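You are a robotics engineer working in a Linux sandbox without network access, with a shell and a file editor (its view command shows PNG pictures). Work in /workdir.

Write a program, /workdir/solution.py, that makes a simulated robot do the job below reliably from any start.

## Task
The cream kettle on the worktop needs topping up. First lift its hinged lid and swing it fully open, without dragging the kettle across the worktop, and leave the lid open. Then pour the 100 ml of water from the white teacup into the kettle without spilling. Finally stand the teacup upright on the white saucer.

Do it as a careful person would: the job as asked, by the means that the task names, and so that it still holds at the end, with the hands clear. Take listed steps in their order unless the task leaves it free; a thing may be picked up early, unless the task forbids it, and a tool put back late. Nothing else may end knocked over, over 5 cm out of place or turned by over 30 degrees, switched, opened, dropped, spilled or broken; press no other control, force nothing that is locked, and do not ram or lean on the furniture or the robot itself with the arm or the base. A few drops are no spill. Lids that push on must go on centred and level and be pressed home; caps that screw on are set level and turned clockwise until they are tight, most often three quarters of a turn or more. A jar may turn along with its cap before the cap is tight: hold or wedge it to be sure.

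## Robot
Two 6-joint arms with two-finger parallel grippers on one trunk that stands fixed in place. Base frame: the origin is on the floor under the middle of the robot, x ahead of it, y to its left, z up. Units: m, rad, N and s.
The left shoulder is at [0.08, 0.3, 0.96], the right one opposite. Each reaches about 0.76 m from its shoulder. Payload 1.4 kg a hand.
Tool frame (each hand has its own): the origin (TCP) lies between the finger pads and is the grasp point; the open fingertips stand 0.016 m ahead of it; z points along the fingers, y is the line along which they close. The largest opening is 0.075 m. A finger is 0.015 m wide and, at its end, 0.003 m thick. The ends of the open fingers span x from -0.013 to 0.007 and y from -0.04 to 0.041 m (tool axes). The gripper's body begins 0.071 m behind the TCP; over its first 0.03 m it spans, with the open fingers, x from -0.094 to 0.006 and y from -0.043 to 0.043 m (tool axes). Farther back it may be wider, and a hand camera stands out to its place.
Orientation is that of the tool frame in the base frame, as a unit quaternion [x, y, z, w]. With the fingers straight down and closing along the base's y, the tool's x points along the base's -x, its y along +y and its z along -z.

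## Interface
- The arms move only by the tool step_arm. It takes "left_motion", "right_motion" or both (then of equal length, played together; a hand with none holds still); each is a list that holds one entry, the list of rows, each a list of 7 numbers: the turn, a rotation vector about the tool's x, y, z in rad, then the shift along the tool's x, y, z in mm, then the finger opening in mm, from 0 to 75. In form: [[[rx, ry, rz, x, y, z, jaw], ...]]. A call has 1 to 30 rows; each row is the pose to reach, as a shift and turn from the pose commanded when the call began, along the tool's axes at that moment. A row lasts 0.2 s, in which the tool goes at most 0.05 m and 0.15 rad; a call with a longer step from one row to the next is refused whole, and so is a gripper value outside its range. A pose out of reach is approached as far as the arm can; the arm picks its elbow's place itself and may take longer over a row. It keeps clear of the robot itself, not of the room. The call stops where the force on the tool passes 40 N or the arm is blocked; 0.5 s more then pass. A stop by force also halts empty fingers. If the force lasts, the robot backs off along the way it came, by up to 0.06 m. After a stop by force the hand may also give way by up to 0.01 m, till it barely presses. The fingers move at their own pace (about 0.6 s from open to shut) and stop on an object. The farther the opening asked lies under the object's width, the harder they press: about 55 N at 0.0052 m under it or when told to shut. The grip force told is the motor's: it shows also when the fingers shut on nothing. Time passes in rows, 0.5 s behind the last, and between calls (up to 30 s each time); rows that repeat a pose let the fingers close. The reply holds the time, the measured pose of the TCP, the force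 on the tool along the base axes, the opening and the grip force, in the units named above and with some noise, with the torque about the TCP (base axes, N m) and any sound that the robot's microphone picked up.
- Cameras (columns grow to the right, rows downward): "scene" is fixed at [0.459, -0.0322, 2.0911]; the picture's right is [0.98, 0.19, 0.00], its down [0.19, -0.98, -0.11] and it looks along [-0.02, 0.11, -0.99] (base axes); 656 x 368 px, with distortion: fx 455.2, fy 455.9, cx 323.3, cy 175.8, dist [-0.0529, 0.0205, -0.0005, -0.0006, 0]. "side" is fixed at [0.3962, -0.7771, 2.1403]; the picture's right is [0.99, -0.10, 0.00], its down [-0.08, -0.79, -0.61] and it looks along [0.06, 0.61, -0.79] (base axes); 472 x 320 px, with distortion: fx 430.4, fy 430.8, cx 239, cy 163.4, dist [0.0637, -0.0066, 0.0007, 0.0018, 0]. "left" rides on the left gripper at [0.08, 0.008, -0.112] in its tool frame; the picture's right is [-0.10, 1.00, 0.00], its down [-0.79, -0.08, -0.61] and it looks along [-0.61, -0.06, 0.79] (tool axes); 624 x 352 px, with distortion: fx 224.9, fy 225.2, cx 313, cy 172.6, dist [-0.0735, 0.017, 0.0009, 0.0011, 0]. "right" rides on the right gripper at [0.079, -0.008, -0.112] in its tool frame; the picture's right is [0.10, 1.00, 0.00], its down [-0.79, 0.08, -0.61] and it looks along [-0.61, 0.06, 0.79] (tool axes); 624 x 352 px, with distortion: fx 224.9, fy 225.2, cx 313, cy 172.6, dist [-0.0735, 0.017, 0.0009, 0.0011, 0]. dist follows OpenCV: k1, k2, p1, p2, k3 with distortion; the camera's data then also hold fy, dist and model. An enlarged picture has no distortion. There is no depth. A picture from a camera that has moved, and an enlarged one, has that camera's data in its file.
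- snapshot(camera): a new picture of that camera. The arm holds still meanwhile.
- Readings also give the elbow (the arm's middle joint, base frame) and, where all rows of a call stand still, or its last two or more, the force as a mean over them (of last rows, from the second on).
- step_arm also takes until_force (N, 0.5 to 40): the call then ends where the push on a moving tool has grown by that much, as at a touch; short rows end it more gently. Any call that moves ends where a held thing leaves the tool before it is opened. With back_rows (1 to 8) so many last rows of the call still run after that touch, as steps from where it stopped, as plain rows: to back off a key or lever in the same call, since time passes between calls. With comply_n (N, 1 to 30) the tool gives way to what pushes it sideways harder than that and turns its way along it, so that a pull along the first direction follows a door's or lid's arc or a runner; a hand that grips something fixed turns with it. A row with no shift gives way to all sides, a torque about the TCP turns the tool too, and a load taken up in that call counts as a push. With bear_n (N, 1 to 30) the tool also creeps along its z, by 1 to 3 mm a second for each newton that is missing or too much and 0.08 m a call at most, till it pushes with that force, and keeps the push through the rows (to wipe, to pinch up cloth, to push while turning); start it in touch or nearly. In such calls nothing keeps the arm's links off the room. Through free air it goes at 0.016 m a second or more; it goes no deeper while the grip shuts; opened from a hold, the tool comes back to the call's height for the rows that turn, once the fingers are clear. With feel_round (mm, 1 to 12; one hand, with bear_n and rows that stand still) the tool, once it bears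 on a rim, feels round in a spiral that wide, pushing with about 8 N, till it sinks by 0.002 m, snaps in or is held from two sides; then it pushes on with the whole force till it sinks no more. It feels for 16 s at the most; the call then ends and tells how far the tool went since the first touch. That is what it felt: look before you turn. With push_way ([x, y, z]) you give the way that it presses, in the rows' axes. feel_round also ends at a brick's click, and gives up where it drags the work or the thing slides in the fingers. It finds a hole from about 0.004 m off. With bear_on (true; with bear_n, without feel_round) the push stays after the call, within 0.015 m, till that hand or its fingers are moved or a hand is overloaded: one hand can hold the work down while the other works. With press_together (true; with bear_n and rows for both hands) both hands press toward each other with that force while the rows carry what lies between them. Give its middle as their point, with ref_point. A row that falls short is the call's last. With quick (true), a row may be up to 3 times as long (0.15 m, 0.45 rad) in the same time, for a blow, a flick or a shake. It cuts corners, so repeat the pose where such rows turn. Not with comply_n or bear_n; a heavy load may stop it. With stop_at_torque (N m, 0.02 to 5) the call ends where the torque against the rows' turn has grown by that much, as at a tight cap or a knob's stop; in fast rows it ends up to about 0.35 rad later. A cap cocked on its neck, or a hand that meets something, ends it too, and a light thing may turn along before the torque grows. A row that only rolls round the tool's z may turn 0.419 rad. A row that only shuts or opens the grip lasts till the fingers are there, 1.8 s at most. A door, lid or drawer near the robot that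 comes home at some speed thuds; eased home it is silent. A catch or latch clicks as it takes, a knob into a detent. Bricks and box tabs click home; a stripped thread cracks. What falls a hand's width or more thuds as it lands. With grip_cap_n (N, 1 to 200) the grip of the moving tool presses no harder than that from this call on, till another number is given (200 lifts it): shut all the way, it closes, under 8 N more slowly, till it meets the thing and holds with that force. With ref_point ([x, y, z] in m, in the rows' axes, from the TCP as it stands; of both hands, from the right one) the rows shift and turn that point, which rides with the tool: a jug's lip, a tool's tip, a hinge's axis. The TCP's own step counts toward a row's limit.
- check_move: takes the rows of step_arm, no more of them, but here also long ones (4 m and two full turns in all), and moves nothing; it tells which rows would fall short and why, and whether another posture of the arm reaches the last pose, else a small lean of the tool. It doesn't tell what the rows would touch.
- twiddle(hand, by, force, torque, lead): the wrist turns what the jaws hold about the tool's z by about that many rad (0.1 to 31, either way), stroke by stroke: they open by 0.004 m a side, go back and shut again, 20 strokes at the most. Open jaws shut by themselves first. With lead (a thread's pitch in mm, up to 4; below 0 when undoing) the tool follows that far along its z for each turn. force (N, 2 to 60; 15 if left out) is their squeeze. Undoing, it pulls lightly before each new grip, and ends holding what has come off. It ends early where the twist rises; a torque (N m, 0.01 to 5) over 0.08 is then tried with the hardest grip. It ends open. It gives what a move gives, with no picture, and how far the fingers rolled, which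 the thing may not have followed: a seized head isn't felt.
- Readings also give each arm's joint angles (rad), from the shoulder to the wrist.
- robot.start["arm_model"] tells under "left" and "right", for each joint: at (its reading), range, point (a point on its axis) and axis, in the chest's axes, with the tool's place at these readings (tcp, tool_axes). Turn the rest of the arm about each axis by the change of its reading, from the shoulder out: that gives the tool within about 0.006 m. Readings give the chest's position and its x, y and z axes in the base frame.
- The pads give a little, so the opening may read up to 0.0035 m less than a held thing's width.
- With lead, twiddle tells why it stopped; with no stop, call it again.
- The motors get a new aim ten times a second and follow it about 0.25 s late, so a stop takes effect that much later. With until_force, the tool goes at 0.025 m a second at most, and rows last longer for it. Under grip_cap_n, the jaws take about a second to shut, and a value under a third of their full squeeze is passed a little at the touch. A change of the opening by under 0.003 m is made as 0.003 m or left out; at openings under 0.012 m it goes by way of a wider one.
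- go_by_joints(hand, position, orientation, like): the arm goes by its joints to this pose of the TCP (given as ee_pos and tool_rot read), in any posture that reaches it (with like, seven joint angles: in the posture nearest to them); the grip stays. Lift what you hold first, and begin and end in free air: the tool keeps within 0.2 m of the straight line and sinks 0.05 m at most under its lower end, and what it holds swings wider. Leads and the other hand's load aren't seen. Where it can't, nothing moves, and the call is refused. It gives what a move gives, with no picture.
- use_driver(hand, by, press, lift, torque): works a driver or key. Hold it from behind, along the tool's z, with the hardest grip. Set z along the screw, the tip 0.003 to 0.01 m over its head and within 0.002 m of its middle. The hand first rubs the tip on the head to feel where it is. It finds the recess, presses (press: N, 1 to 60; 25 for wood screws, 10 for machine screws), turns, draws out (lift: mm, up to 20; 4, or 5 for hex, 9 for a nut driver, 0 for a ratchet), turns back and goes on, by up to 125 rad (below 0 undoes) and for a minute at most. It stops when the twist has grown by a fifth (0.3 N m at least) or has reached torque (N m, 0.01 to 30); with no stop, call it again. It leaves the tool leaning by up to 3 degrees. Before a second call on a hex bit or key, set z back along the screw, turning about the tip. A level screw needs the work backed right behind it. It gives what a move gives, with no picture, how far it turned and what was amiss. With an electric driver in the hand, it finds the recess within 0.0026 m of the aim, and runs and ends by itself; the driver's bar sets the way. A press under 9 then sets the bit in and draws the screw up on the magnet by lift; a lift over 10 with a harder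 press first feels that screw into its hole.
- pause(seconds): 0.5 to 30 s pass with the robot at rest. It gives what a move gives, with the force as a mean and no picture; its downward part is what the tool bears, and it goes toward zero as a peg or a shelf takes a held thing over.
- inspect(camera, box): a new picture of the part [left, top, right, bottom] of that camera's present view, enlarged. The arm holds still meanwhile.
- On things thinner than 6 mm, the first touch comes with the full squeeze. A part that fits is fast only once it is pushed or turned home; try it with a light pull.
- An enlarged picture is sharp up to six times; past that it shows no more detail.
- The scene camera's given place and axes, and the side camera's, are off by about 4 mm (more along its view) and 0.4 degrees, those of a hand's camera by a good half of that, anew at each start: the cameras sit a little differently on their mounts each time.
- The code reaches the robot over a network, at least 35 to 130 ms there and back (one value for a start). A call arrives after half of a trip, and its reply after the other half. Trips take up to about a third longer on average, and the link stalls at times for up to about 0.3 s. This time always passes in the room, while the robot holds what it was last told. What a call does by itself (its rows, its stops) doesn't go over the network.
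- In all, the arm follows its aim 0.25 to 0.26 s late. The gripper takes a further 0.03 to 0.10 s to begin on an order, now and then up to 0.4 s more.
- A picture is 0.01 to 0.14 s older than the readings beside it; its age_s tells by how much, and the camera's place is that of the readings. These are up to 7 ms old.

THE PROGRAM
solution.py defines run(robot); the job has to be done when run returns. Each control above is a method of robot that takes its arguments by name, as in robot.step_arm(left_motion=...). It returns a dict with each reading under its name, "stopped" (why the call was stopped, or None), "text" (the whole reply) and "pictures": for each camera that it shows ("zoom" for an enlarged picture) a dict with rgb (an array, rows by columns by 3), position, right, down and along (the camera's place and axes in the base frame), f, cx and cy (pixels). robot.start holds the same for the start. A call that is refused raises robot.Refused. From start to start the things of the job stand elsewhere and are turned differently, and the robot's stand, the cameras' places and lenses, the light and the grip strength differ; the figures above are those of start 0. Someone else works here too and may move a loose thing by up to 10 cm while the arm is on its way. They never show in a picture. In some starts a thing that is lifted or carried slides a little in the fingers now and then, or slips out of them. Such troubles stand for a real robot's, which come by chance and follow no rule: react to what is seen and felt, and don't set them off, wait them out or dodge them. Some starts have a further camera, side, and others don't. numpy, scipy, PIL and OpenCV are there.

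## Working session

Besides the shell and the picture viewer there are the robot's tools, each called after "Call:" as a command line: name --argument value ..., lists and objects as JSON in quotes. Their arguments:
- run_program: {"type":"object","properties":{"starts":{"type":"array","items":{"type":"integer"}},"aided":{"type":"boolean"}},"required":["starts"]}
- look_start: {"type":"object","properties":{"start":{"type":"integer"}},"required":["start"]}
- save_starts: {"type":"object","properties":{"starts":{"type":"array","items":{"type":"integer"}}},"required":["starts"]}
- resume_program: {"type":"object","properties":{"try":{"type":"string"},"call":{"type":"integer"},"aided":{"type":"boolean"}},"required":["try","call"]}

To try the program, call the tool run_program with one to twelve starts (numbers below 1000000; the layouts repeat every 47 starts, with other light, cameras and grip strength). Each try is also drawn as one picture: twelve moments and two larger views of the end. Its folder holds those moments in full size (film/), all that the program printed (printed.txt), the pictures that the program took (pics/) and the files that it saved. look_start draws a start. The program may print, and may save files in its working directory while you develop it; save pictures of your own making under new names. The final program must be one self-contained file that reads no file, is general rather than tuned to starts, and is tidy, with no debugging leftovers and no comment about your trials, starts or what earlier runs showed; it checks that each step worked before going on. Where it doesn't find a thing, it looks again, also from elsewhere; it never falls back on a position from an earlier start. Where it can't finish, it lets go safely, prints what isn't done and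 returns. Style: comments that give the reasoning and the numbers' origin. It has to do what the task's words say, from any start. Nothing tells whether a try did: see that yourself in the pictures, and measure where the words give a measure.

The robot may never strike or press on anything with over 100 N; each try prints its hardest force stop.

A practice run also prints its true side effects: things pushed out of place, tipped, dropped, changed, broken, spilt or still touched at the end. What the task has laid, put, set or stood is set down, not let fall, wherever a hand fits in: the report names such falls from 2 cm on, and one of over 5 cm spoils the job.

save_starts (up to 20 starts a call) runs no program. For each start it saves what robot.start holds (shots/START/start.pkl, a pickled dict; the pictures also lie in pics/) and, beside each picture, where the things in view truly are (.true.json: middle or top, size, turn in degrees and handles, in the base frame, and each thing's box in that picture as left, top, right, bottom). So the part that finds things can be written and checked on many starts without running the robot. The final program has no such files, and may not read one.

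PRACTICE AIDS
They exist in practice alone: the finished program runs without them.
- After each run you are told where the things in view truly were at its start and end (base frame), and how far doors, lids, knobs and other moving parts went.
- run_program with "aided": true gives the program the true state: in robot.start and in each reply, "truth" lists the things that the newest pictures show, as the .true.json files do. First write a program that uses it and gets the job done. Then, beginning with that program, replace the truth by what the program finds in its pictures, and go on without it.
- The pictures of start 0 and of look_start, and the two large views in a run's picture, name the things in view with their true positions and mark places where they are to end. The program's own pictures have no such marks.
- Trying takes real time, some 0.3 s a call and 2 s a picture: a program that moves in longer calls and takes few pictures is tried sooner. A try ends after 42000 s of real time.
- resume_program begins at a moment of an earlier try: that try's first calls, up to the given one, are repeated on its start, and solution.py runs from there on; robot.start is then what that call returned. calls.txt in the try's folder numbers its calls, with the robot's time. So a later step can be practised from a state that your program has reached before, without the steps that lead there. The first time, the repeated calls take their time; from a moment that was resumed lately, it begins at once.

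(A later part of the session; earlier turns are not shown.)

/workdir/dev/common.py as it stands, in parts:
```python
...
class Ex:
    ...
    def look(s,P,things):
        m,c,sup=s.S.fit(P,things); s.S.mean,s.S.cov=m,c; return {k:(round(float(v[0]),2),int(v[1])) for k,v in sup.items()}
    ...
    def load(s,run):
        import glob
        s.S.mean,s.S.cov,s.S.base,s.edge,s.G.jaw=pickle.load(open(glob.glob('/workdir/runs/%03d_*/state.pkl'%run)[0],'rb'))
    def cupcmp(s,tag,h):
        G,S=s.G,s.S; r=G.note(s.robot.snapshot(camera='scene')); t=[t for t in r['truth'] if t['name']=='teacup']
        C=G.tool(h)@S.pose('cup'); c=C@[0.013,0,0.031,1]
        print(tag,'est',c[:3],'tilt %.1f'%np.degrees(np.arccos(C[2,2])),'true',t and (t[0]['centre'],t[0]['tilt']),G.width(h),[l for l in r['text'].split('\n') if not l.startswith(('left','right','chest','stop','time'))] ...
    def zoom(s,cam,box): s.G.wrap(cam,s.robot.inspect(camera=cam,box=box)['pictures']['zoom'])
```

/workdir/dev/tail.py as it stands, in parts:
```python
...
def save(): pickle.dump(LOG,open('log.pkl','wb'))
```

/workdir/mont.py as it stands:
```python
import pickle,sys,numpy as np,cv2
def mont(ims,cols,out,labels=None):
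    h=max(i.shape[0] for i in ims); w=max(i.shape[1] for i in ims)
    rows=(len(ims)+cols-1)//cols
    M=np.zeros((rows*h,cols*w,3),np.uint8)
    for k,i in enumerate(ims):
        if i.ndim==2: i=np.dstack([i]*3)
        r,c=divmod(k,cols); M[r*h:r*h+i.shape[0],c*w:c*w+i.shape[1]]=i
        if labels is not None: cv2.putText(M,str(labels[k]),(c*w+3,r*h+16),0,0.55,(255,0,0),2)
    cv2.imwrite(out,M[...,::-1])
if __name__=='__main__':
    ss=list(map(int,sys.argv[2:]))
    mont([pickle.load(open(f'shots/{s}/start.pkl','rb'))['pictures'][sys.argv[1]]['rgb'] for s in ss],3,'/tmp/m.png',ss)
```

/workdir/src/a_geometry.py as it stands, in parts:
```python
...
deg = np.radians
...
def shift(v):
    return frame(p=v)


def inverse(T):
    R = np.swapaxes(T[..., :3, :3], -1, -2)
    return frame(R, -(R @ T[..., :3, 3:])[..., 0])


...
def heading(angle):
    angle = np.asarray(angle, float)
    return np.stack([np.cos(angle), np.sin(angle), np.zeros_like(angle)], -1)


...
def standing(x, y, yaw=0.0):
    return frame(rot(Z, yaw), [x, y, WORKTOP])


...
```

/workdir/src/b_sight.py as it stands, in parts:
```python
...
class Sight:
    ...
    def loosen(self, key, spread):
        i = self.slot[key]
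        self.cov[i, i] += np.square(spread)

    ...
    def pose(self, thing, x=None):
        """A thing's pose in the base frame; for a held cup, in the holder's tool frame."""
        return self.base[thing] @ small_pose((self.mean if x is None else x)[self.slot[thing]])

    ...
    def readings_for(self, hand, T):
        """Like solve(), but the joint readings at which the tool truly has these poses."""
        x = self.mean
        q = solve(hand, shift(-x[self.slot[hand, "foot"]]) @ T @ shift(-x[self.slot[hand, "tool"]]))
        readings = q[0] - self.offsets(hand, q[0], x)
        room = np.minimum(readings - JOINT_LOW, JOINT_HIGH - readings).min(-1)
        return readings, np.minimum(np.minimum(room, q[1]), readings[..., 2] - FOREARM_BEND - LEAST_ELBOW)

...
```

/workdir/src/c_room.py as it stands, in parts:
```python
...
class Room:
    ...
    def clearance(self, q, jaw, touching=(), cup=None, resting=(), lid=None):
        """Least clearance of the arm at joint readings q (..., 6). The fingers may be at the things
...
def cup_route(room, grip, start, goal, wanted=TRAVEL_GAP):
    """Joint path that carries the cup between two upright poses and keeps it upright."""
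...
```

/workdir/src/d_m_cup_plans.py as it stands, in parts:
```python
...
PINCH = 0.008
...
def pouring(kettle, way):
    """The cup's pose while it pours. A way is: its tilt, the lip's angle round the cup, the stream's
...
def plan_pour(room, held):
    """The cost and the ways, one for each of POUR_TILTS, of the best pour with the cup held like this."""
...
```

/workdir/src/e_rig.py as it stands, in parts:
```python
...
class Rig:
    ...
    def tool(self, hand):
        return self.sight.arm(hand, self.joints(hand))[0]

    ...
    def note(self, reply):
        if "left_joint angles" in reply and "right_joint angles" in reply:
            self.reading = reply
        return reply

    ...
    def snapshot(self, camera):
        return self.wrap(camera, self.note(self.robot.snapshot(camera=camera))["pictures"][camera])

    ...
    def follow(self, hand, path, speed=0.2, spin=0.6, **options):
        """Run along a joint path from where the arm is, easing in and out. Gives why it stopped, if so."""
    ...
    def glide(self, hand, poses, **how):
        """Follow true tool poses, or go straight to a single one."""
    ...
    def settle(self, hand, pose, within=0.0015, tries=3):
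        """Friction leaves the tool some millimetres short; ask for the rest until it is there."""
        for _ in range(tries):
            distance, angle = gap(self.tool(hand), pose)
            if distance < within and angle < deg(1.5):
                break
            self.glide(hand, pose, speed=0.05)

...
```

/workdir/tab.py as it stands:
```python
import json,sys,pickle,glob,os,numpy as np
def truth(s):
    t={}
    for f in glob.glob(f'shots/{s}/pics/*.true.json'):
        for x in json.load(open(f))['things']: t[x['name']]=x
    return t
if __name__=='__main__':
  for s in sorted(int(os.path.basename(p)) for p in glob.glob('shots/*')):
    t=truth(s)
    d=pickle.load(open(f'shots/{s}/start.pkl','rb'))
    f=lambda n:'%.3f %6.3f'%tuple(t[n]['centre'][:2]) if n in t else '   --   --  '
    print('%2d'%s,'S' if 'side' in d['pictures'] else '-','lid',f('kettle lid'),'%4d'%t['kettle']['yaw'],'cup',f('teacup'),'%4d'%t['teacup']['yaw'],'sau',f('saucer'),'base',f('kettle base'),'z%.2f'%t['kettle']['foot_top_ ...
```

```bash
cd /workdir && cat src/d_m_cup_plans.py src/e_rig.py; cat mk.sh dev/tail.py dev/common.py dev/ex12.py dev/ex13.py; cat runs/029_start33/printed.txt
```

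```text
# ---------------------------------------------------------------------------- choosing how to handle the cup
# The cup is wider than the hand opens and its handle may point anywhere, so it is taken by the rim,
# one finger inside and one outside. "held" is always the cup's pose in the tool frame.

RIM_JAW = 0.03          # 13 mm to spare on each side of the wall
RIM_DEPTH = 0.021       # of the fingertip under the rim; the water stands about 26 mm under it
WALL_SLOPE = np.arctan2(CUP_R - CUP_PROFILE[-2][0], CUP_TOP - CUP_PROFILE[-2][1])
LIFT = 0.045            # straight up and down at each end of a carry
POUR_TILTS = deg([16, 28, 42, 58, 78, 98])      # the wall slopes down to the lip from 86 degrees on
DRY_TILT = deg(20)      # 100 ml reach the lip at about 34 degrees
STREAM_AHEAD = 0.008
PINCH = 0.008
MOUTH = np.array([-0.004, 0.0, KETTLE_TOP])     # the middle of what the open lid leaves free


def rim_grips():
    """Held poses, by the side of the cup and the fingers' tilt, and by the place round the rim."""
    side, tilt = grid([1, -1], deg([25, 36, 46, 54]))
    height = CUP_TOP - RIM_DEPTH + 0.016 * np.cos(tilt) + 0.006 * np.sin(tilt)
    tool = frame(rot(Y, WALL_SLOPE) @ aim(side * np.pi / 2, tilt, 0.0), height[:, None] * Z + (CUP_R - 0.003) * X)
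    places = deg(np.arange(35, 326, 5))     # the outer finger keeps off the handle
    return inverse(frame(rot(Z, places)) @ tool[:, None])


def handle_grip(tilt):
    """The held pose with the handle between the pads and the fingers' ends 3 mm from the wall."""
    return inverse(frame(aim(np.pi, tilt, 0.0), [0.0635, 0.0, 0.047]))


def raised(poses, height=LIFT):
    return shift(height * Z) @ poses


def standing_worth(room, cups, held, jaw=RIM_JAW):
    """Worth of the hand's being at cups that stand (or are to stand) at these poses, and over them."""
    tools = cups @ inverse(held)
    low = rate(room, tools, jaw, touching=("cup", "worktop"), cup=held, resting=("cup", "cup handle", "worktop", "saucer"))
    high = rate(room, raised(tools), jaw, touching=("cup",), cup=held, resting=("cup", "cup handle"))
    return np.minimum(ease(*low[1:]), ease(*high[1:]))


def plan_picks(room, cup):
    """For each kind of grip, the best two places well apart on the rim, as (worth, held)."""
    grips = rim_grips()
    worth = standing_worth(room, cup, grips)
    picks = []
    for kind, row in zip(grips, worth):
        for _ in range(2):
            i = row.argmax()
            if np.isfinite(row[i]):
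                picks.append((row[i], kind[i]))
                row[max(i - 6, 0):i + 7] = -np.inf
    return picks


def plan_set_down(room, held, feet):
    """For feet (n, 3): the worth and the pose of the best way to stand the held cup there."""
    cups = frame(rot(Z, deg(np.arange(0, 360, 7.5))), feet[:, None])
    worth = standing_worth(room, cups, held)
    return worth.max(1), cups[np.arange(len(feet)), worth.argmax(1)]


def well(sight):
    return sight.pose("saucer")[:3, 3] + WELL_FLOOR * Z


def pouring(kettle, way):
    """The cup's pose while it pours. A way is: its tilt, the lip's angle round the cup, the stream's
    direction, the shift (x, y) of where the stream lands, and the cup's height over the kettle."""
    way = np.asarray(way)
    tilt, lip, azimuth = way[..., 0], way[..., 1], way[..., 2]
    radii, heights = np.array(CUP_PROFILE).T
    hang = ((CUP_TOP - heights) * np.cos(tilt)[..., None] - (CUP_R - radii) * np.sin(tilt)[..., None]).max(-1)
    place = carry(kettle, MOUTH[None])[0] - STREAM_AHEAD * heading(azimuth) + way[..., 3:] + hang[..., None] * Z
    return (frame(rot(Z, azimuth) @ rot(Y, tilt) @ rot(Z, -lip), place)
            @ shift(-CUP_R * heading(lip) - CUP_TOP * Z))


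def pour_stage(room, held, tilt, lip, azimuth):
    """For each lip and direction, the best way at this tilt, its joint readings and its cost."""
    kettle = room.poses["kettle"]
    inward = unit((ARM_FOOT * [1, SIDE[room.hand], 1] - kettle[:3, 3]) * [1, 1, 0])
    off_lid = -kettle[:3, 0]
    shifts = [(0, 0), (0.012, 0), (0, 0.012), (0.022, 0), (0.015, 0.015), (0, 0.022), (0.032, 0), (0.022, 0.022)]
    wet = tilt > DRY_TILT
    shifts += [(0.05, 0), (0.07, 0), (0.045, 0.03)] * (not wet)
    shifts = [a * inward + b * off_lid + c * Z for a, b in shifts for c in (0.016, 0.028, 0.045)]
    shifts = [s for s in shifts if not wet or np.hypot(*s[:2]) < 0.0335]
    price = [(np.hypot(*s[:2]) / (0.028 if wet else 0.09)) ** 2 + 12 * (s[2] - 0.016) for s in shifts]
    ways, joints, cost = np.zeros((len(lip), 6)), np.zeros((len(lip), 6)), np.full(len(lip), np.inf)
    for k in np.argsort(price):
        i = np.flatnonzero(cost > price[k] + 0.15)
        tried = np.c_[np.full(len(i), tilt), lip[i], azimuth[i], np.tile(shifts[k], (len(i), 1))]
        q, space, clear = rate(room, pouring(kettle, tried) @ inverse(held), PINCH, cup=held)
        total = price[k] + 2.0 - ease(space, clear, 0.008)
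        better = total < cost[i]
        ways[i[better]], joints[i[better]], cost[i[better]] = tried[better], q[better], total[better]
    return ways[cost < np.inf], joints[cost < np.inf], cost[cost < np.inf]


def plan_pour(room, held):
    """The cost and the ways, one for each of POUR_TILTS, of the best pour with the cup held like this."""
    fingers = inverse(held)[:2, 3]
    lips = deg(np.arange(45, 316, 15))      # the water keeps off the handle and the fingers
    lips = lips[np.cos(lips - np.arctan2(fingers[1], fingers[0])) < np.cos(deg(44))]
    lip, azimuth = grid(lips, deg(np.arange(0, 360, 10)))
    paths = None
    for tilt in POUR_TILTS:
        ways, joints, cost = pour_stage(room, held, tilt, lip, azimuth)
        if paths is not None and len(ways):
            turn = (ways[:, None, 1:3] - paths[:, -1, 1:3] + np.pi) % (2 * np.pi) - np.pi
            steps = np.abs(joints[:, None] - last_joints).max(-1)
            # A lip that wanders swirls the water, and a stream that swings is harder to aim.
            totals = last_cost + 1.5 * (turn ** 2).sum(-1) + 0.8 * steps ** 2 + np.where(steps > 0.9, np.inf, 0)
            source, rows = totals.argmin(1), np.arange(len(ways))
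            ways[:, 1:3] = paths[source, -1, 1:3] + turn[rows, source]
            paths, cost = np.concatenate([paths[source], ways[:, None]], 1), cost + totals[rows, source]
        elif len(ways):
            paths = ways[:, None]
        if not np.isfinite(cost).any():
            return np.inf, None
        last_joints, last_cost = joints, cost
    return cost.min(), paths[cost.argmin()]


# ---------------------------------------------------------------------------- the robot

class Setback(Exception):
    """A step didn't work; the message says why."""


class Rig:
    """The robot's calls, in terms of joint paths, true poses and pictures."""

    def __init__(self, robot):
        self.robot, self.reading, self.sight = robot, robot.start, Sight()
        self.jaw = {hand: JAW_OPEN for hand in SIDE}
        self.fixed_cameras = [c for c in ("scene", "side") if c in robot.start["pictures"]]

    def joints(self, hand):
        return np.delete(np.array(self.reading[hand + "_joint angles"], float), 2)

    def tool(self, hand):
        return self.sight.arm(hand, self.joints(hand))[0]

    def width(self, hand):
        return self.reading[hand + "_width"]

    def note(self, reply):
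        if "left_joint angles" in reply and "right_joint angles" in reply:
            self.reading = reply
        return reply

    def wrap(self, camera, data):
        return Picture(camera, data, {h: self.joints(h) for h in SIDE}, {h: self.width(h) for h in SIDE})

    def snapshot(self, camera):
        return self.wrap(camera, self.note(self.robot.snapshot(camera=camera))["pictures"][camera])

    def close_up(self, camera, point, radius):
        """A fixed camera's enlarged picture of a ball round point; None if that's out of its view."""
        whole = self.wrap(camera, self.robot.start["pictures"][camera])
        uv, depth = whole.pixels(self.sight.camera(whole), np.asarray(point)[None])
        half = radius * whole.focal[0] / depth[0]
        if not whole.inside(uv[0], 0):
            return None
        box = np.r_[np.maximum(uv[0] - half, 0), np.minimum(uv[0] + half, whole.size)]
        reply = self.note(self.robot.inspect(camera=camera, box=[int(round(v)) for v in box]))
        return self.wrap(camera, reply["pictures"]["zoom"])

    def send(self, hand, poses, origin, **options):
        """Rows count from the last command, so taking them from the measured pose (origin) keeps
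        whatever lead the command needs against sag and friction."""
        steps = inverse(origin) @ poses
        rows = np.c_[to_vector(steps[:, :3, :3]), 1000 * steps[:, :3, 3], np.full(len(steps), 1000 * self.jaw[hand])]
        return self.note(self.robot.step_arm(**{hand + "_motion": [rows.tolist()]}, **options))["stopped"]

    def follow(self, hand, path, speed=0.2, spin=0.6, **options):
        """Run along a joint path from where the arm is, easing in and out. Gives why it stopped, if so."""
        path = np.r_[self.joints(hand)[None], np.atleast_2d(path)]
        poses = forward(hand, path)[0]
        distance, angle = gap(poses[:-1], poses[1:])
        clock = np.r_[0, np.cumsum(np.maximum(distance / speed, angle / spin) + 1e-6)]
        # Rows last 0.2 s; the pace rises over the first three of a call and falls over its last three.
        calls = int(clock[-1] / 0.2 / 26) + 1
        count = int(np.ceil(clock[-1] / calls / 0.2)) + 3
        pace = np.minimum(np.minimum(np.arange(1, count + 1), np.arange(count, 0, -1)), 4.0)
        origin = poses[0]
        for call in range(calls):
            times = (call + np.cumsum(pace) / pace.sum()) * clock[-1] / calls
            rows = forward(hand, np.stack([np.interp(times, clock, joint) for joint in path.T], -1))[0]
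            stopped = self.send(hand, rows, origin, **options)
            if stopped:
                return stopped
            origin = rows[-1]
        return None

    def glide(self, hand, poses, **how):
        """Follow true tool poses, or go straight to a single one."""
        if poses.ndim == 2:
            poses = between(self.tool(hand), poses, 12)[1:]
        q, space = self.sight.readings_for(hand, poses)
        if space.min() < -0.15:
            raise Setback("the %s arm can't reach that far" % hand)
        return self.follow(hand, q, **how)

    def settle(self, hand, pose, within=0.0015, tries=3):
        """Friction leaves the tool some millimetres short; ask for the rest until it is there."""
        for _ in range(tries):
            distance, angle = gap(self.tool(hand), pose)
            if distance < within and angle < deg(1.5):
                break
            self.glide(hand, pose, speed=0.05)

    def set_jaw(self, hand, jaw, force=200, rows=5):
        self.jaw[hand] = jaw
        self.send(hand, np.tile(np.eye(4), (rows, 1, 1)), np.eye(4), grip_cap_n=force)
cat src/[a-y]_*.py dev/tail.py dev/common.py dev/$1.py > solution.py && python -c "import solution"


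import pickle
LOG=[]
_wrap=Rig.wrap
def _w(self,camera,data):
    P=_wrap(self,camera,data)
    if not any(data is d for d in self.robot.start['pictures'].values()):
        LOG.append(dict(cam=camera,pic=data,tag='',truth=self.reading.get('truth'),read={k:v for k,v in self.reading.items() if k not in('pictures','truth','text','arm_model')})); P.entry=LOG[-1]
    return P
Rig.wrap=_w
def save(): pickle.dump(LOG,open('log.pkl','wb'))
KQ=np.array([80,80,80,10,10,10.])
def jac(h,q):
    T0=forward(h,q)[0]; T1=forward(h,q+1e-6*np.eye(6))[0]
    return np.c_[T1[:,:3,3]-T0[:3,3],to_vector(T1[:,:3,:3]@T0[:3,:3].T)].T/1e-6
class Ex:
    def __init__(s,robot):
        np.set_printoptions(precision=3,suppress=True,linewidth=150); s.robot=robot; s.G=Rig(robot); s.S=s.G.sight
    def look(s,P,things):
        m,c,sup=s.S.fit(P,things); s.S.mean,s.S.cov=m,c; return {k:(round(float(v[0]),2),int(v[1])) for k,v in sup.items()}
    def begin(s):
        G,S=s.G,s.S
        for h in SIDE:
            park=solve(h,frame(aim(0.9*SIDE[h],0.8,0),[0.25,0.55*SIDE[h],1.12]))[0]
            if G.tool(h)[2,3]<1: G.glide(h,shift([-.02,0,.1])@G.tool(h))
            G.follow(h,np.linspace(G.joints(h),park,20))
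        P=G.snapshot('scene')
        for th in PARTS: S.put(th,S.search(P,th,(0.33,-0.58),(0.84,0.56),full=th=='cup')[0][1],six(.01,0,0,.1))
        s.look(G.close_up('scene',S.pose('kettle')[:3,3]+.1*Z,.16),['kettle'])
        s.edge=min(S.pose(t)[0,3] for t in PARTS)-0.05
    def room(s,h): return Room(s.S,h,s.edge,s.G.joints(other(h)),s.G.jaw[other(h)])
    def go(s,h,T):
        q,sp=s.S.readings_for(h,T); assert sp>0,sp; s.G.follow(h,free_route(s.room(h),s.G.joints(h),q,s.G.jaw[h]))
    def cal(s,h):
        k=SIDE[h]; K=s.S.pose('kettle')[:3,3]
        for T in (frame(aim(-0.5*k,0.8,-0.6*k),[K[0]-.16,K[1]+.1*k,1.2]),frame(aim(-0.5*k,0.6,0),[K[0]-.2,K[1]+.22*k,1.12])):
            s.go(h,T); s.look(s.G.snapshot(h),['kettle','cup','saucer'])
    def reach(s,h,g,jaw,way=None):
        G,S=s.G,s.S; G.set_jaw(h,jaw); way=-g[:3,2] if way is None else way
        s.go(h,S.pose('kettle')@shift(.06*way)@g); s.look(G.snapshot(h),['kettle'])
        G.glide(h,S.pose('kettle')@shift(.025*way)@g,speed=.06); s.look(G.snapshot(h),['kettle'])
        G.glide(h,S.pose('kettle')@g,speed=.04); G.settle(h,S.pose('kettle')@g); G.snapshot(h)
    def tr(s,tag,h):
        G=s.G; r=G.reading; G.note(s.robot.snapshot(camera='scene')); T={t['name']:t for t in G.reading['truth']}; L=T.get('kettle lid',{'now':-99,'pivot':0})
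        print(tag,'lid',L['now'],L['pivot'],T['kettle']['tilt'],T['kettle']['yaw'],'w',G.width(h),r.get(h+'_mean force') or r[h+'_contact_force'],r[h+'_ft_torque'],r[h+'_ee_pos'],'p%.2f r%.2f'%(G.joints(h)[1:4].sum(),G.joints(h)[5]),(r['stopped'] or '')[28:55],[l for l in r['text'].split('\n') if not l.startswith(('left','right','chest','stop','time'))] or ''); return L['now']
    def lead(s,h,w,n=6,**o):
        q=s.G.joints(h); T=forward(h,q)[0]; new=forward(h,q+jac(h,q).T@w/KQ)[0]
        return s.G.send(h,between(T,new,n+1)[1:],T,**o)
    def keep(s): pickle.dump((s.S.mean,s.S.cov,s.S.base,s.edge,s.G.jaw),open('state.pkl','wb'))
    def load(s,run):
        import glob
        s.S.mean,s.S.cov,s.S.base,s.edge,s.G.jaw=pickle.load(open(glob.glob('/workdir/runs/%03d_*/state.pkl'%run)[0],'rb'))
    def cupcmp(s,tag,h):
        G,S=s.G,s.S; r=G.note(s.robot.snapshot(camera='scene')); t=[t for t in r['truth'] if t['name']=='teacup']
        C=G.tool(h)@S.pose('cup'); c=C@[0.013,0,0.031,1]
        print(tag,'est',c[:3],'tilt %.1f'%np.degrees(np.arccos(C[2,2])),'true',t and (t[0]['centre'],t[0]['tilt']),G.width(h),[l for l in r['text'].split('\n') if not l.startswith(('left','right','chest','stop','time'))] or '')
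    def zoom(s,cam,box): s.G.wrap(cam,s.robot.inspect(camera=cam,box=box)['pictures']['zoom'])
def run(robot):
  try:
    E=Ex(robot); G,S=E.G,E.S; E.load(20); G.jaw={'left':0.0,'right':0.06}; h='left'; S.reset('lid',1e-3,LID_OPEN); S.loosen('kettle',six(.002,0,0,.02))
    for k in ('right','left'): G.follow(k,free_route(E.room(k),G.joints(k),PARK[k],G.jaw[k]))
    print(E.look(G.snapshot('scene'),['kettle','cup']),S.pose('cup')[:3,3])
    G.note(robot.inspect(camera='scene',box=[270,70,400,200]))
    held=handle_grip(deg(58)); g=inverse(held); G.set_jaw(h,0.036)
    E.go(h,S.pose('cup')@backed(g,.08)); print(E.look(G.snapshot(h),['cup','kettle']))
    G.glide(h,S.pose('cup')@backed(g,.035),speed=.06); print(E.look(G.snapshot(h),['cup']))
    G.glide(h,S.pose('cup')@backed(g,.012),speed=.04); print(E.look(G.snapshot(h),['cup']))
    G.glide(h,S.pose('cup')@g,speed=.03); print((inverse(S.pose('cup'))@G.tool(h))[:3,3]); G.settle(h,S.pose('cup')@g); print((inverse(S.pose('cup'))@G.tool(h))[:3,3]); G.snapshot(h)
    G.set_jaw(h,0,200,6); print('w',G.width(h),G.reading['text'][-200:]); held=inverse(G.tool(h))@S.pose('cup'); S.put('cup',held,six(.002,.002,.04,.06),h)
    G.glide(h,raised(G.tool(h),.05),speed=.05); print(E.look(G.snapshot(h),['cup']),S.mean[S.slot['cup']],G.width(h))
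    C=G.tool(h)@S.pose('cup'); print(C[:3,2:].T,[t for t in G.reading['truth'] if t['name']=='teacup'])
    S.holder=h; E.keep()
  finally: save()
def run(robot):
  try:
    E=Ex(robot); G,S=E.G,E.S; E.load(27); h=S.holder='left'; held=S.pose('cup')
    C=G.tool(h)@held; G.glide(h,standing(*C[:2,3],np.arctan2(C[1,0],C[0,0]))@shift(.06*Z)@inverse(held),speed=.05); E.cupcmp('up',h)
    room=E.room(h); c,ways=plan_pour(room,held); print(c,np.round(ways*[57.3,57.3,57.3,1000,1000,1000]))
    K=S.pose('kettle'); path=cup_route(room,held,G.tool(h)@held,pouring(K,ways[0])); print(K[:3,3])
    G.follow(h,path,speed=.1,spin=.35); print(gap(G.tool(h),pouring(K,ways[0])@inverse(held))); E.cupcmp('there',h)
    S.loosen((h,'play'),deg([.2,.3,.5,1.5,.5,.5])); print(E.look(G.snapshot(h),['kettle','cup']),S.mean[S.slot[h,'play']],S.mean[S.slot['cup']]); E.cupcmp('seen',h); held=S.pose('cup'); K=S.pose('kettle')
    G.settle(h,pouring(K,ways[0])@inverse(held),within=.004); E.cupcmp('settled',h)
    for a,b in zip(ways,ways[1:]):
        poses=pouring(K,np.linspace(a,b,8))@inverse(held)
        G.glide(h,poses[1:],speed=.04,spin=.15); print((G.tool(h)[:3,3]-poses[-1,:3,3])*1000); E.cupcmp('%.0f'%np.degrees(b[0]),h)
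        E.zoom('scene',[300,110,420,230])
    G.note(robot.pause(seconds=2)); G.snapshot(h)
    G.glide(h,pouring(K,ways[::-1])@inverse(held),speed=.08,spin=.4); E.zoom('scene',[300,110,420,230]);G.snapshot(h)
    E.keep()
  finally: save()
up est [0.443 0.261 0.998] tilt 0.5 true ([0.456, 0.267, 0.997], 3) 0.0109 ['taken']
1.0203879776425628 [[ 16. 270.  50.   0.   0.  16.]
 [ 28. 270.  50.   0.   0.  16.]
 [ 42. 270.  50.   0.   0.  16.]
 [ 58. 270.  50.   0.   0.  16.]
 [ 78. 255.  50.   0.   0.  16.]
 [ 98. 240.  50. -10.   7.  16.]]
[ 0.527 -0.004  0.91 ]
(np.float64(0.0192956631135359), np.float64(0.048714089757772056))
there est [ 0.469 -0.028  1.173] tilt 13.3 true ([0.476, -0.022, 1.168], 12) 0.0109 ['taken']
{'kettle': (0.64, 360), 'cup': (0.75, 160)} [-0.001 -0.     0.002  0.018  0.003 -0.003] [ 0.001 -0.001  0.001  0.006  0.024  0.017]
seen est [ 0.467 -0.025  1.167] tilt 13.0 true ([0.476, -0.022, 1.168], 12) 0.0109 ['taken']
settled est [ 0.478 -0.039  1.154] tilt 16.2 true ([0.487, -0.037, 1.155], 15) 0.0109 ['taken']
[ 0.489 -0.154  1.797]
28 est [ 0.475 -0.04   1.162] tilt 27.5 true ([0.482, -0.039, 1.163], 27) 0.0109 ['taken']
[ 2.913 -1.439  1.153]
42 est [ 0.477 -0.042  1.161] tilt 42.3 true ([0.485, -0.04, 1.163], 41) 0.0109 ['taken']
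[ 1.926 -2.645  7.123]
58 est [ 0.478 -0.041  1.166] tilt 58.2 true ([0.486, -0.037, 1.169], 57) 0.0109 ['taken']
[-3.265  1.599  7.484]
78 est [ 0.48  -0.03   1.173] tilt 77.5 true ([0.488, -0.026, 1.176], 77) 0.0109 ['taken']
[ 1.735 -1.582  2.255]
98 est [ 0.486 -0.014  1.177] tilt 97.2 true ([0.495, -0.01, 1.178], 97) 0.0109 ['taken']
```

```bash
cd /workdir && cat > dev/ex14.py <<'EOF'
def run(robot):
  try:
    E=Ex(robot); G,S=E.G,E.S; E.load(27); h=S.holder='left'; held=S.pose('cup')
    C=G.tool(h)@held; G.glide(h,standing(*C[:2,3],np.arctan2(C[1,0],C[0,0]))@shift(.06*Z)@inverse(held),speed=.05)
    room=E.room(h); c,ways=plan_pour(room,held)
    back=0.062*np.sin(ways[:,0])+0.0207*np.cos(ways[:,0])
    fw=np.interp(ways[:,0],deg([16,28,42,58,78,98]),FW); ways[:,3:]+=fw[:,None]*heading(ways[:,2])
    K=S.pose('kettle'); path=cup_route(room,held,G.tool(h)@held,pouring(K,ways[0]))
    print(room.clearance(S.readings_for(h,pouring(K,ways)@inverse(held))[0],PINCH,cup=held))
    G.follow(h,path,speed=.1,spin=.35)
    S.loosen((h,'play'),deg([.2,.3,.5,1.5,.5,.5])); E.look(G.snapshot(h),['kettle','cup']); held=S.pose('cup'); K=S.pose('kettle')
    G.settle(h,pouring(K,ways[0])@inverse(held),within=.004)
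    fine=np.concatenate([np.linspace(a,b,8)[1:] for a,b in zip(ways,ways[1:])])
    G.glide(h,pouring(K,fine)@inverse(held),speed=.1,spin=SPIN); E.cupcmp('end',h)
    G.note(robot.pause(seconds=2))
    G.glide(h,pouring(K,ways[::-1])@inverse(held),speed=.08,spin=.4); E.zoom('scene',[300,110,420,230])
  finally: save()
FW=[0,0,0,0,0,0]; SPIN=0.5
EOF
sh mk.sh ex14; cat runs/029_start33/calls.txt | tail -32 | cut -c1-150 | head -5; ls runs/029_start33
```

```text
158 220.0 s step_arm
159 220.1 s snapshot
160 222.1 s step_arm
161 222.1 s snapshot
162 228.7 s step_arm
calls.txt
film
film.png
log.pkl
pics
printed.txt
solution.py
state.pkl
```

Call:
resume_program --try "027_start33" --call 159 --aided true

```text
start 33: the program ran to its end; ended at 245 s after 10 calls; force stops 0; side effects: teacup is still touched; picture: runs/030_start33/film.png
truly, at the start (base frame, m): kettle lid middle [0.535, 0.001, 1.109], turned to -0.0 degrees (shut 0.0, open 82.0); teacup middle [0.469, 0.263, 0.941], turned -171.0 degrees; kettle middle [0.561, -0.009, 1.008], turned -21.0 degrees; saucer middle [0.519, -0.363, 0.92], turned 1.0 degrees; dishwasher start button middle [0.4, -0.17, 0.771], slid to -0.0 (shut 0.0, open 0.002); dishwasher power button middle [0.4, 0.17, 0.771], slid to -0.0 (shut 0.0, open 0.002); dishwasher program dial middle [0.391, 0.11, 0.777], turned to 0.0 degrees (shut 0.0, open 240.0); kettle switch middle [0.548, -0.108, 0.932], turned to -0.0 degrees (shut 0.0, open 14.0); top right waiters' station drawer middle [0.626, -0.472, 0.788], slid to 0.0 (shut 0.0, open 0.475); kettle base middle [0.728, -0.304, 0.921], turned -90.0 degrees; second right waiters' station drawer middle [0.626, -0.472, 0.642], slid to 0.0 (shut 0.0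, open 0.475)
truly, at the end (base frame, m): kettle lid middle [0.581, -0.018, 1.166], turned to 81.9 degrees (shut 0.0, open 82.0); teacup middle [0.482, -0.031, 1.15], turned 138.0 degrees; kettle middle [0.561, -0.01, 1.008], turned -22.0 degrees; saucer middle [0.519, -0.363, 0.92], turned 1.0 degrees; kettle switch middle [0.547, -0.109, 0.932], turned to 0.0 degrees (shut 0.0, open 14.0); dishwasher program dial middle [0.391, 0.11, 0.777], turned to 0.0 degrees (shut 0.0, open 240.0)
truly, parts that move: kettle lid turns from 0 (shut) to 82 (open) degrees: -0 at the start, -0 to 81.9 on the way, 81.9 at the end; dishwasher start button slides from 0 (shut) to 2 (open) mm: -0 at the start, -0 to -0 on the way, -0 at the end; dishwasher power button slides from 0 (shut) to 2 (open) mm: -0 at the start, -0 to -0 on the way, -0 at the end; dishwasher program dial turns from 0 (shut) to 240 (open) degrees: 0 at the start, 0 to 0 on the way, 0 at the end; kettle switch turns from 0 (shut) to 14 (open) degrees: -0 at the start, -0 to -0 on the way, 0 at the end; top right waiters' station drawer slides from 0 (shut) to 475 (open) mm: 0 at the start, 0 to 0 on the way, 0 at the end; second right waiters' station drawer slides from 0 (shut) to 475 (open) mm: 0 at the start, 0 to 0 on the way, 0 at the end
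[0.017 0.017 0.019 0.016 0.017 0.017]
end est [ 0.491 -0.017  1.19 ] tilt 97.3 true ([0.499, -0.014, 1.191], 97) 0.0109 ['taken']
```

```bash
cd /workdir && ls runs/030_start33/pics | tail -4; cat show.py; sed -i 's/^FW=.*/FW=[0.02,0.026,0.028,0.026,0.015,0.0]; SPIN=0.12/' dev/ex14.py; sh mk.sh ex14
```

```text
205_scene.json
205_scene.png
208_zoom.json
208_zoom.png
import pickle,sys,glob
from mont import mont
L=pickle.load(open(glob.glob(f'runs/{int(sys.argv[1]):03d}_*/log.pkl')[0],'rb'))
idx=[int(a) for a in sys.argv[3:]] or range(len(L))
mont([L[i]['pic']['rgb'] for i in idx],int(sys.argv[2]),'/tmp/m.png',['%d %s'%(i,L[i]['tag']) for i in idx])
```

Call:
resume_program --try "027_start33" --call 159 --aided true

```text
start 33: the program ran to its end; ended at 260 s after 13 calls; force stops 0; side effects: teacup is still touched; picture: runs/031_start33/film.png
truly, at the start (base frame, m): kettle lid middle [0.535, 0.001, 1.109], turned to -0.0 degrees (shut 0.0, open 82.0); teacup middle [0.469, 0.263, 0.941], turned -171.0 degrees; kettle middle [0.561, -0.009, 1.008], turned -21.0 degrees; saucer middle [0.519, -0.363, 0.92], turned 1.0 degrees; dishwasher start button middle [0.4, -0.17, 0.771], slid to -0.0 (shut 0.0, open 0.002); dishwasher power button middle [0.4, 0.17, 0.771], slid to -0.0 (shut 0.0, open 0.002); dishwasher program dial middle [0.391, 0.11, 0.777], turned to 0.0 degrees (shut 0.0, open 240.0); kettle switch middle [0.548, -0.108, 0.932], turned to -0.0 degrees (shut 0.0, open 14.0); top right waiters' station drawer middle [0.626, -0.472, 0.788], slid to 0.0 (shut 0.0, open 0.475); kettle base middle [0.728, -0.304, 0.921], turned -90.0 degrees; second right waiters' station drawer middle [0.626, -0.472, 0.642], slid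 to 0.0 (shut 0.0, open 0.475)
truly, at the end (base frame, m): kettle lid middle [0.581, -0.018, 1.166], turned to 82.0 degrees (shut 0.0, open 82.0); teacup middle [0.494, -0.016, 1.148], turned 137.0 degrees; kettle middle [0.561, -0.01, 1.008], turned -22.0 degrees; saucer middle [0.519, -0.363, 0.92], turned 1.0 degrees; kettle switch middle [0.547, -0.109, 0.932], turned to 0.0 degrees (shut 0.0, open 14.0); dishwasher program dial middle [0.391, 0.11, 0.777], turned to 0.0 degrees (shut 0.0, open 240.0)
truly, parts that move: kettle lid turns from 0 (shut) to 82 (open) degrees: -0 at the start, -0 to 82 on the way, 82 at the end; dishwasher start button slides from 0 (shut) to 2 (open) mm: -0 at the start, -0 to -0 on the way, -0 at the end; dishwasher power button slides from 0 (shut) to 2 (open) mm: -0 at the start, -0 to -0 on the way, -0 at the end; dishwasher program dial turns from 0 (shut) to 240 (open) degrees: 0 at the start, 0 to 0 on the way, 0 at the end; kettle switch turns from 0 (shut) to 14 (open) degrees: -0 at the start, -0 to -0 on the way, 0 at the end; top right waiters' station drawer slides from 0 (shut) to 475 (open) mm: 0 at the start, 0 to 0 on the way, 0 at the end; second right waiters' station drawer slides from 0 (shut) to 475 (open) mm: 0 at the start, 0 to 0 on the way, 0 at the end
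[0.016 0.014 0.013 0.012 0.012 0.017]
end est [ 0.485 -0.016  1.198] tilt 97.0 true ([0.491, -0.012, 1.2], 97) 0.0109 ['taken']
```

```bash
cd /workdir && python -c "
from mont import mont
from PIL import Image
import glob,numpy as np
ims=[np.array(Image.open(sorted(glob.glob('runs/%03d_*/pics/*zoom.png'%r))[-1]).convert('RGB')) for r in (29,30,31)]
import cv2
mont([cv2.resize(i,(480,480)) for i in ims],3,'/tmp/m.png',['slow','fast','slow fwd'])"
```

```text
(no output)
```

View /tmp/m.png

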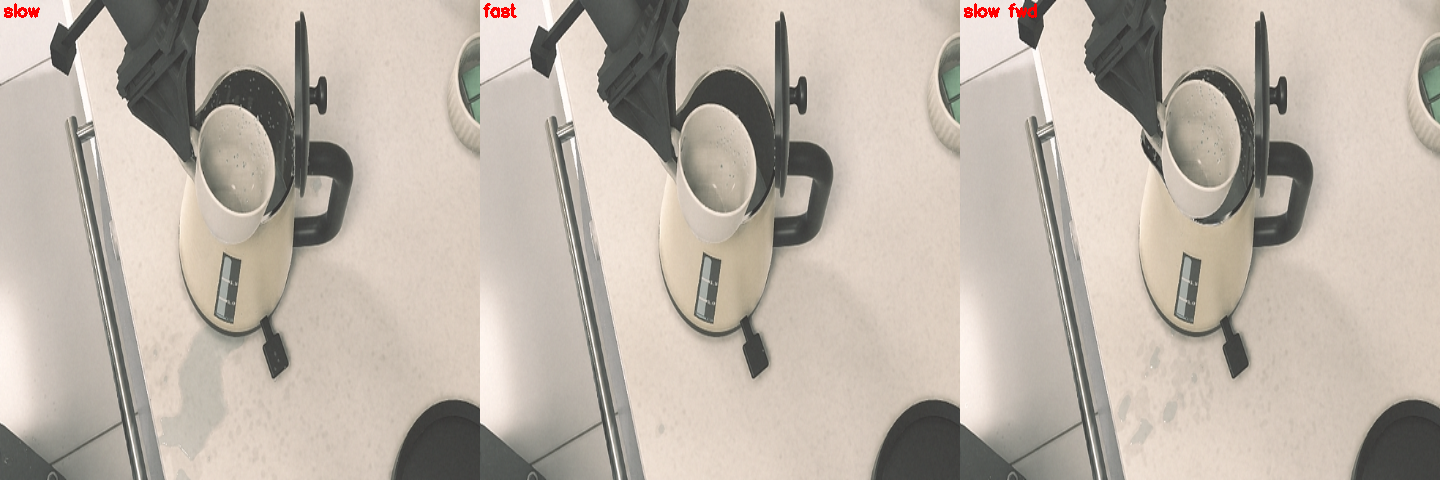

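```bash
cd /workdir && sed -i 's/^FW=.*/FW=[0.03]*4+[0.025,0.02]; SPIN=0.6/' dev/ex14.py; sh mk.sh ex14
```

```text
(no output)
```

Call:
resume_program --try "027_start33" --call 159

```text
start 33: the program crashed; ended at 235 s after 6 calls; force stops 0; side effects: teacup tipped; teacup is still touched; picture: runs/032_start33/film.png
truly, at the start (base frame, m): kettle lid middle [0.535, 0.001, 1.109], turned to -0.0 degrees (shut 0.0, open 82.0); teacup middle [0.469, 0.263, 0.941], turned -171.0 degrees; kettle middle [0.561, -0.009, 1.008], turned -21.0 degrees; saucer middle [0.519, -0.363, 0.92], turned 1.0 degrees; dishwasher start button middle [0.4, -0.17, 0.771], slid to -0.0 (shut 0.0, open 0.002); dishwasher power button middle [0.4, 0.17, 0.771], slid to -0.0 (shut 0.0, open 0.002); dishwasher program dial middle [0.391, 0.11, 0.777], turned to 0.0 degrees (shut 0.0, open 240.0); kettle switch middle [0.548, -0.108, 0.932], turned to -0.0 degrees (shut 0.0, open 14.0); top right waiters' station drawer middle [0.626, -0.472, 0.788], slid to 0.0 (shut 0.0, open 0.475); kettle base middle [0.728, -0.304, 0.921], turned -90.0 degrees; second right waiters' station drawer middle [0.626, -0.472, 0.642], slid to 0.0 (shut 0.0, open 0.475)
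truly, at the end (base frame, m): kettle lid middle [0.581, -0.018, 1.166], turned to 82.0 degrees (shut 0.0, open 82.0); teacup middle [0.511, -0.001, 1.194], turned 134.0 degrees; kettle middle [0.561, -0.01, 1.008], turned -22.0 degrees; saucer middle [0.519, -0.363, 0.92], turned 1.0 degrees; kettle switch middle [0.547, -0.109, 0.932], turned to 0.0 degrees (shut 0.0, open 14.0); lid middle [0.898, 0.15, 1.12], turned -90.0 degrees
truly, parts that move: kettle lid turns from 0 (shut) to 82 (open) degrees: -0 at the start, -0 to 82 on the way, 82 at the end; dishwasher start button slides from 0 (shut) to 2 (open) mm: -0 at the start, -0 to -0 on the way, -0 at the end; dishwasher power button slides from 0 (shut) to 2 (open) mm: -0 at the start, -0 to -0 on the way, -0 at the end; dishwasher program dial turns from 0 (shut) to 240 (open) degrees: 0 at the start, 0 to 0 on the way, 0 at the end; kettle switch turns from 0 (shut) to 14 (open) degrees: -0 at the start, -0 to -0 on the way, 0 at the end; top right waiters' station drawer slides from 0 (shut) to 475 (open) mm: 0 at the start, 0 to 0 on the way, 0 at the end; second right waiters' station drawer slides from 0 (shut) to 475 (open) mm: 0 at the start, 0 to 0 on the way, 0 at the end
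[0.013 0.013 0.012 0.01  0.009 0.017]
Traceback (most recent call last):
  File "solution.py", line 1282, in run
    G.glide(h,pouring(K,fine)@inverse(held),speed=.1,spin=SPIN); E.cupcmp('end',h)
                                                                 ~~~~~~~~^^^^^^^^^
  File "solution.py", line 1265, in cupcmp
    G,S=s.G,s.S; r=G.note(s.robot.snapshot(camera='scene')); t=[t for t in r['truth'] if t['name']=='teacup']
                                                                           ~^^^^^^^^^
KeyError: 'truth'
```

```bash
cd /workdir && sed -i 's/; E.cupcmp(.end.,h)//; s/^FW=.*/FW=[-0.02]*4+[-0.02,-0.02]; SPIN=0.6/' dev/ex14.py; sh mk.sh ex14; ls runs/032_start33/film
```

```text
00_220s.png
01_220s.png
02_235s.png
03_235s.png
04_235s.png
05_235s.png
06_235s.png
07_235s.png
08_235s.png
09_235s.png
10_235s.png
11_235s.png
```

Call:
resume_program --try "027_start33" --call 159

```text
start 33: the program ran to its end; ended at 244 s after 8 calls; force stops 0; side effects: teacup is still touched; picture: runs/033_start33/film.png
truly, at the start (base frame, m): kettle lid middle [0.535, 0.001, 1.109], turned to -0.0 degrees (shut 0.0, open 82.0); teacup middle [0.469, 0.263, 0.941], turned -171.0 degrees; kettle middle [0.561, -0.009, 1.008], turned -21.0 degrees; saucer middle [0.519, -0.363, 0.92], turned 1.0 degrees; dishwasher start button middle [0.4, -0.17, 0.771], slid to -0.0 (shut 0.0, open 0.002); dishwasher power button middle [0.4, 0.17, 0.771], slid to -0.0 (shut 0.0, open 0.002); dishwasher program dial middle [0.391, 0.11, 0.777], turned to 0.0 degrees (shut 0.0, open 240.0); kettle switch middle [0.548, -0.108, 0.932], turned to -0.0 degrees (shut 0.0, open 14.0); top right waiters' station drawer middle [0.626, -0.472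, 0.788], slid to 0.0 (shut 0.0, open 0.475); kettle base middle [0.728, -0.304, 0.921], turned -90.0 degrees; second right waiters' station drawer middle [0.626, -0.472, 0.642], slid to 0.0 (shut 0.0, open 0.475)
truly, at the end (base frame, m): kettle lid middle [0.581, -0.018, 1.166], turned to 81.9 degrees (shut 0.0, open 82.0); teacup middle [0.47, -0.044, 1.154], turned 138.0 degrees; kettle middle [0.561, -0.01, 1.008], turned -22.0 degrees; saucer middle [0.519, -0.363, 0.92], turned 1.0 degrees; kettle switch middle [0.547, -0.109, 0.932], turned to 0.0 degrees (shut 0.0, open 14.0); dishwasher program dial middle [0.391, 0.11, 0.777], turned to 0.0 degrees (shut 0.0, open 240.0)
truly, parts that move: kettle lid turns from 0 (shut) to 82 (open) degrees: -0 at the start, -0 to 81.9 on the way, 81.9 at the end; dishwasher start button slides from 0 (shut) to 2 (open) mm: -0 at the start, -0 to -0 on the way, -0 at the end; dishwasher power button slides from 0 (shut) to 2 (open) mm: -0 at the start, -0 to -0 on the way, -0 at the end; dishwasher program dial turns from 0 (shut) to 240 (open) degrees: 0 at the start, 0 to 0 on the way, 0 at the end; kettle switch turns from 0 (shut) to 14 (open) degrees: -0 at the start, -0 to -0 on the way, 0 at the end; top right waiters' station drawer slides from 0 (shut) to 475 (open) mm: 0 at the start, 0 to 0 on the way, 0 at the end; second right waiters' station drawer slides from 0 (shut) to 475 (open) mm: 0 at the start, 0 to 0 on the way, 0 at the end
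[0.019 0.025 0.023 0.02  0.017 0.017]
```

```bash
cd /workdir && sed -i 's/ways\[:,3:\]+=fw\[:,None\]\*heading(ways\[:,2\])/ways[:,3:]+=fw[:,None]*heading(ways[:,2])+LAT*heading(ways[:,2]+np.pi\/2)+UP*Z/; s/^FW=.*/FW=[0.005]*6; SPIN=0.6; LAT=0.035; UP=0.025/' dev/ex14.py; sh mk.sh ex14; python -c "
from mont import mont
from PIL import Image
import glob,numpy as np,cv2
ims=[np.array(Image.open(sorted(glob.glob('runs/%03d_*/pics/*zoom.png'%r))[-1]).convert('RGB')) for r in (33,)]
a=np.array(Image.open('runs/032_start33/film.png').convert('RGB')); print(a.shape)
mont([cv2.resize(i,(480,480)) for i in ims],3,'/tmp/m.png',['back20'])"
```

```text
(1000, 1280, 3)
```

Call:
resume_program --try "027_start33" --call 159

```text
start 33: the program ran to its end; ended at 243 s after 8 calls; force stops 0; side effects: teacup is still touched; picture: runs/034_start33/film.png
truly, at the start (base frame, m): kettle lid middle [0.535, 0.001, 1.109], turned to -0.0 degrees (shut 0.0, open 82.0); teacup middle [0.469, 0.263, 0.941], turned -171.0 degrees; kettle middle [0.561, -0.009, 1.008], turned -21.0 degrees; saucer middle [0.519, -0.363, 0.92], turned 1.0 degrees; dishwasher start button middle [0.4, -0.17, 0.771], slid to -0.0 (shut 0.0, open 0.002); dishwasher power button middle [0.4, 0.17, 0.771], slid to -0.0 (shut 0.0, open 0.002); dishwasher program dial middle [0.391, 0.11, 0.777], turned to 0.0 degrees (shut 0.0, open 240.0); kettle switch middle [0.548, -0.108, 0.932], turned to -0.0 degrees (shut 0.0, open 14.0); top right waiters' station drawer middle [0.626, -0.472, 0.788], slid to 0.0 (shut 0.0, open 0.475); kettle base middle [0.728, -0.304, 0.921], turned -90.0 degrees; second right waiters' station drawer middle [0.626, -0.472, 0.642], slid to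 0.0 (shut 0.0, open 0.475)
truly, at the end (base frame, m): kettle lid middle [0.581, -0.018, 1.166], turned to 81.9 degrees (shut 0.0, open 82.0); teacup middle [0.456, -0.003, 1.18], turned 137.0 degrees; kettle middle [0.561, -0.01, 1.008], turned -22.0 degrees; saucer middle [0.519, -0.363, 0.92], turned 1.0 degrees; kettle switch middle [0.547, -0.109, 0.932], turned to 0.0 degrees (shut 0.0, open 14.0); dishwasher program dial middle [0.391, 0.11, 0.777], turned to 0.0 degrees (shut 0.0, open 240.0)
truly, parts that move: kettle lid turns from 0 (shut) to 82 (open) degrees: -0 at the start, -0 to 81.9 on the way, 81.9 at the end; dishwasher start button slides from 0 (shut) to 2 (open) mm: -0 at the start, -0 to -0 on the way, -0 at the end; dishwasher power button slides from 0 (shut) to 2 (open) mm: -0 at the start, -0 to -0 on the way, -0 at the end; dishwasher program dial turns from 0 (shut) to 240 (open) degrees: 0 at the start, 0 to 0 on the way, 0 at the end; kettle switch turns from 0 (shut) to 14 (open) degrees: -0 at the start, -0 to -0 on the way, 0 at the end; top right waiters' station drawer slides from 0 (shut) to 475 (open) mm: 0 at the start, 0 to 0 on the way, 0 at the end; second right waiters' station drawer slides from 0 (shut) to 475 (open) mm: 0 at the start, 0 to 0 on the way, 0 at the end
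[0.042 0.043 0.044 0.041 0.042 0.042]
```

```bash
cd /workdir && python -c "
from mont import mont
from PIL import Image
import glob,numpy as np,cv2
ims=[np.array(Image.open(sorted(glob.glob('runs/%03d_*/pics/*zoom.png'%r))[-1]).convert('RGB')) for r in (33,34)]
mont([cv2.resize(i,(480,480)) for i in ims],2,'/tmp/m.png',['back20','lat35 up25'])"
```

```text
(no output)
```

View /tmp/m.png

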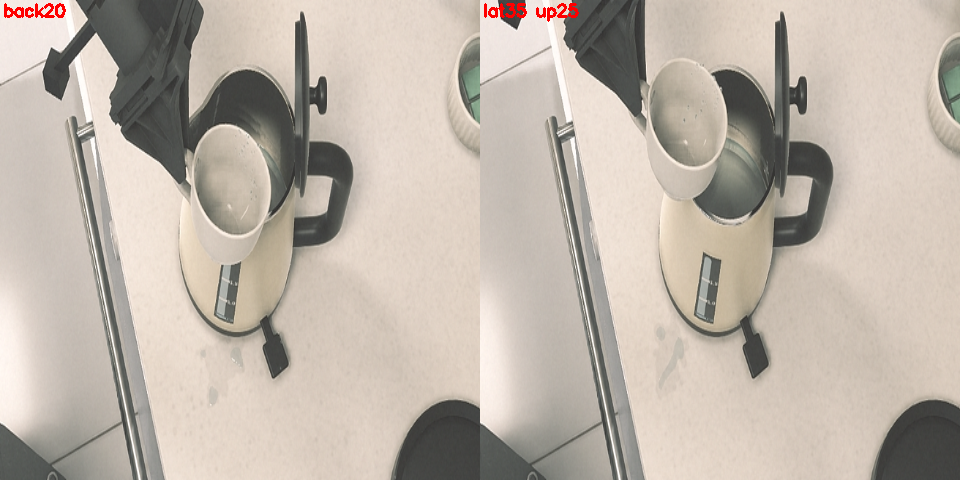

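```bash
cd /workdir && cat t_lid.py | head -30; cat t_pour.py; python - <<'EOF'
import json,numpy as np
rows=[]
for s in range(47):
    T={}
    import glob
    for f in glob.glob(f'shots/{s}/pics/*.true.json'):
        d=json.load(open(f)); d=d if isinstance(d,list) else d.get('things',d)
        for t in d: T[t['name']]=t
    if s==0: print(list(T)); print(T['kettle base'])
    e=T['dishwasher start button']['centre'][0]-.02 if 'dishwasher start button' in T else np.nan
    c=T['teacup']; cx=c['centre'][0]-.013*np.cos(np.radians(c['yaw'])); k=T['kettle']; kx=k['centre'][0]-0.028*np.cos(np.radians(k['yaw']))
    rows.append([e,cx-e,T['saucer']['centre'][0]-e,kx-e,T['kettle base']['centre'][0]-e,T['kettle base']['centre'][1],T['kettle base']['centre'][1]-T['saucer']['centre'][1],min(cx-.043,T['saucer']['centre'][0]-.075,kx-.078)-e])
r=np.array(rows); np.set_printoptions(precision=3,suppress=True)
print(np.nanpercentile(r,[0,10,50,90,100],axis=0), np.isnan(r[:,0]).sum())
EOF
```

```text
from lib import *
from tab import truth
import time,sys
def world(s):
    S=Sight(); F=truth_frames(s)
    for t in PARTS: S.put(t,F[t],six(0,0,0,0))
    T=truth(s%47); edge=T['dishwasher power button']['centre'][0]-0.02 if 'dishwasher power button' in T else 0.4
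    return S,edge
def ang(R):
    z=R[:3,2]; az=np.arctan2(z[1],z[0]); ti=np.arccos(-z[2]); r=aim(az,ti,0).T@R[:3,:3]
    return np.round(np.degrees([az,ti,np.arctan2(r[1,0],r[0,0])])).astype(int).tolist()
if __name__=='__main__':
  for s in [int(a) for a in sys.argv[1:]] or range(47):
    S,edge=world(s); K=S.pose('kettle'); t=time.time(); p=plan_lid(S,edge)
    print('%2d'%s,np.round(K[:2,3],2),'%4.0f'%np.degrees(np.arctan2(K[1,0],K[0,0])),'%.1fs'%(time.time()-t),end=' ')
    if p is None: print('NONE'); continue
    print('%.1f'%p['worth'],p['hand'][0],np.round(p['grip']*[57.3,57.3,1],2).tolist(),'to %.0f'%np.degrees(p['reach']),p['hold'][0],ang(p['hold'][2]),'' if p['push'] is None else np.round(p['push']*[57.3,57.3,57.3,1,1],3).tolist())
from t_lid import *
from t_tmp import rimg
G={'rim+':rimg(1,deg(56))@frame(rot(Z,np.pi/2)),'rim-':rimg(-1,deg(56))@frame(rot(Z,-np.pi/2)),'h60':handle_grip(deg(60)),'h75':handle_grip(deg(75))}
for s in [int(a) for a in sys.argv[1:]] or range(47):
    S,edge=world(s); S.reset('lid',1e-3,LID_OPEN); K=S.pose('kettle'); t=time.time()
    out='%2d %s %4.0f'%(s,np.round(K[:2,3],2),np.degrees(np.arctan2(K[1,0],K[0,0])))
    for h in SIDE:
        room=Room(S,h,edge,PARK[other(h)]); del room.poses['cup']; out+=' | '
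        for n,held in G.items():
            c,w=plan_pour(room,held); out+='%5.1f'%c if w is not None else '    .'
            if len(sys.argv)==2 and w is not None: print(h,n); print(np.round(w*[57.3,57.3,57.3,1000,1000,1000]))
    print(out,'%.0fs'%(time.time()-t),flush=True)
['kettle lid', 'teacup', 'kettle', 'saucer', 'dishwasher power button', 'dishwasher program dial', 'dishwasher start button', 'kettle switch', "top right waiters' station drawer", "second right waiters' station drawer"]Traceback (most recent call last):
  File "<stdin>", line 9, in <module>
KeyError: 'kettle base'
```

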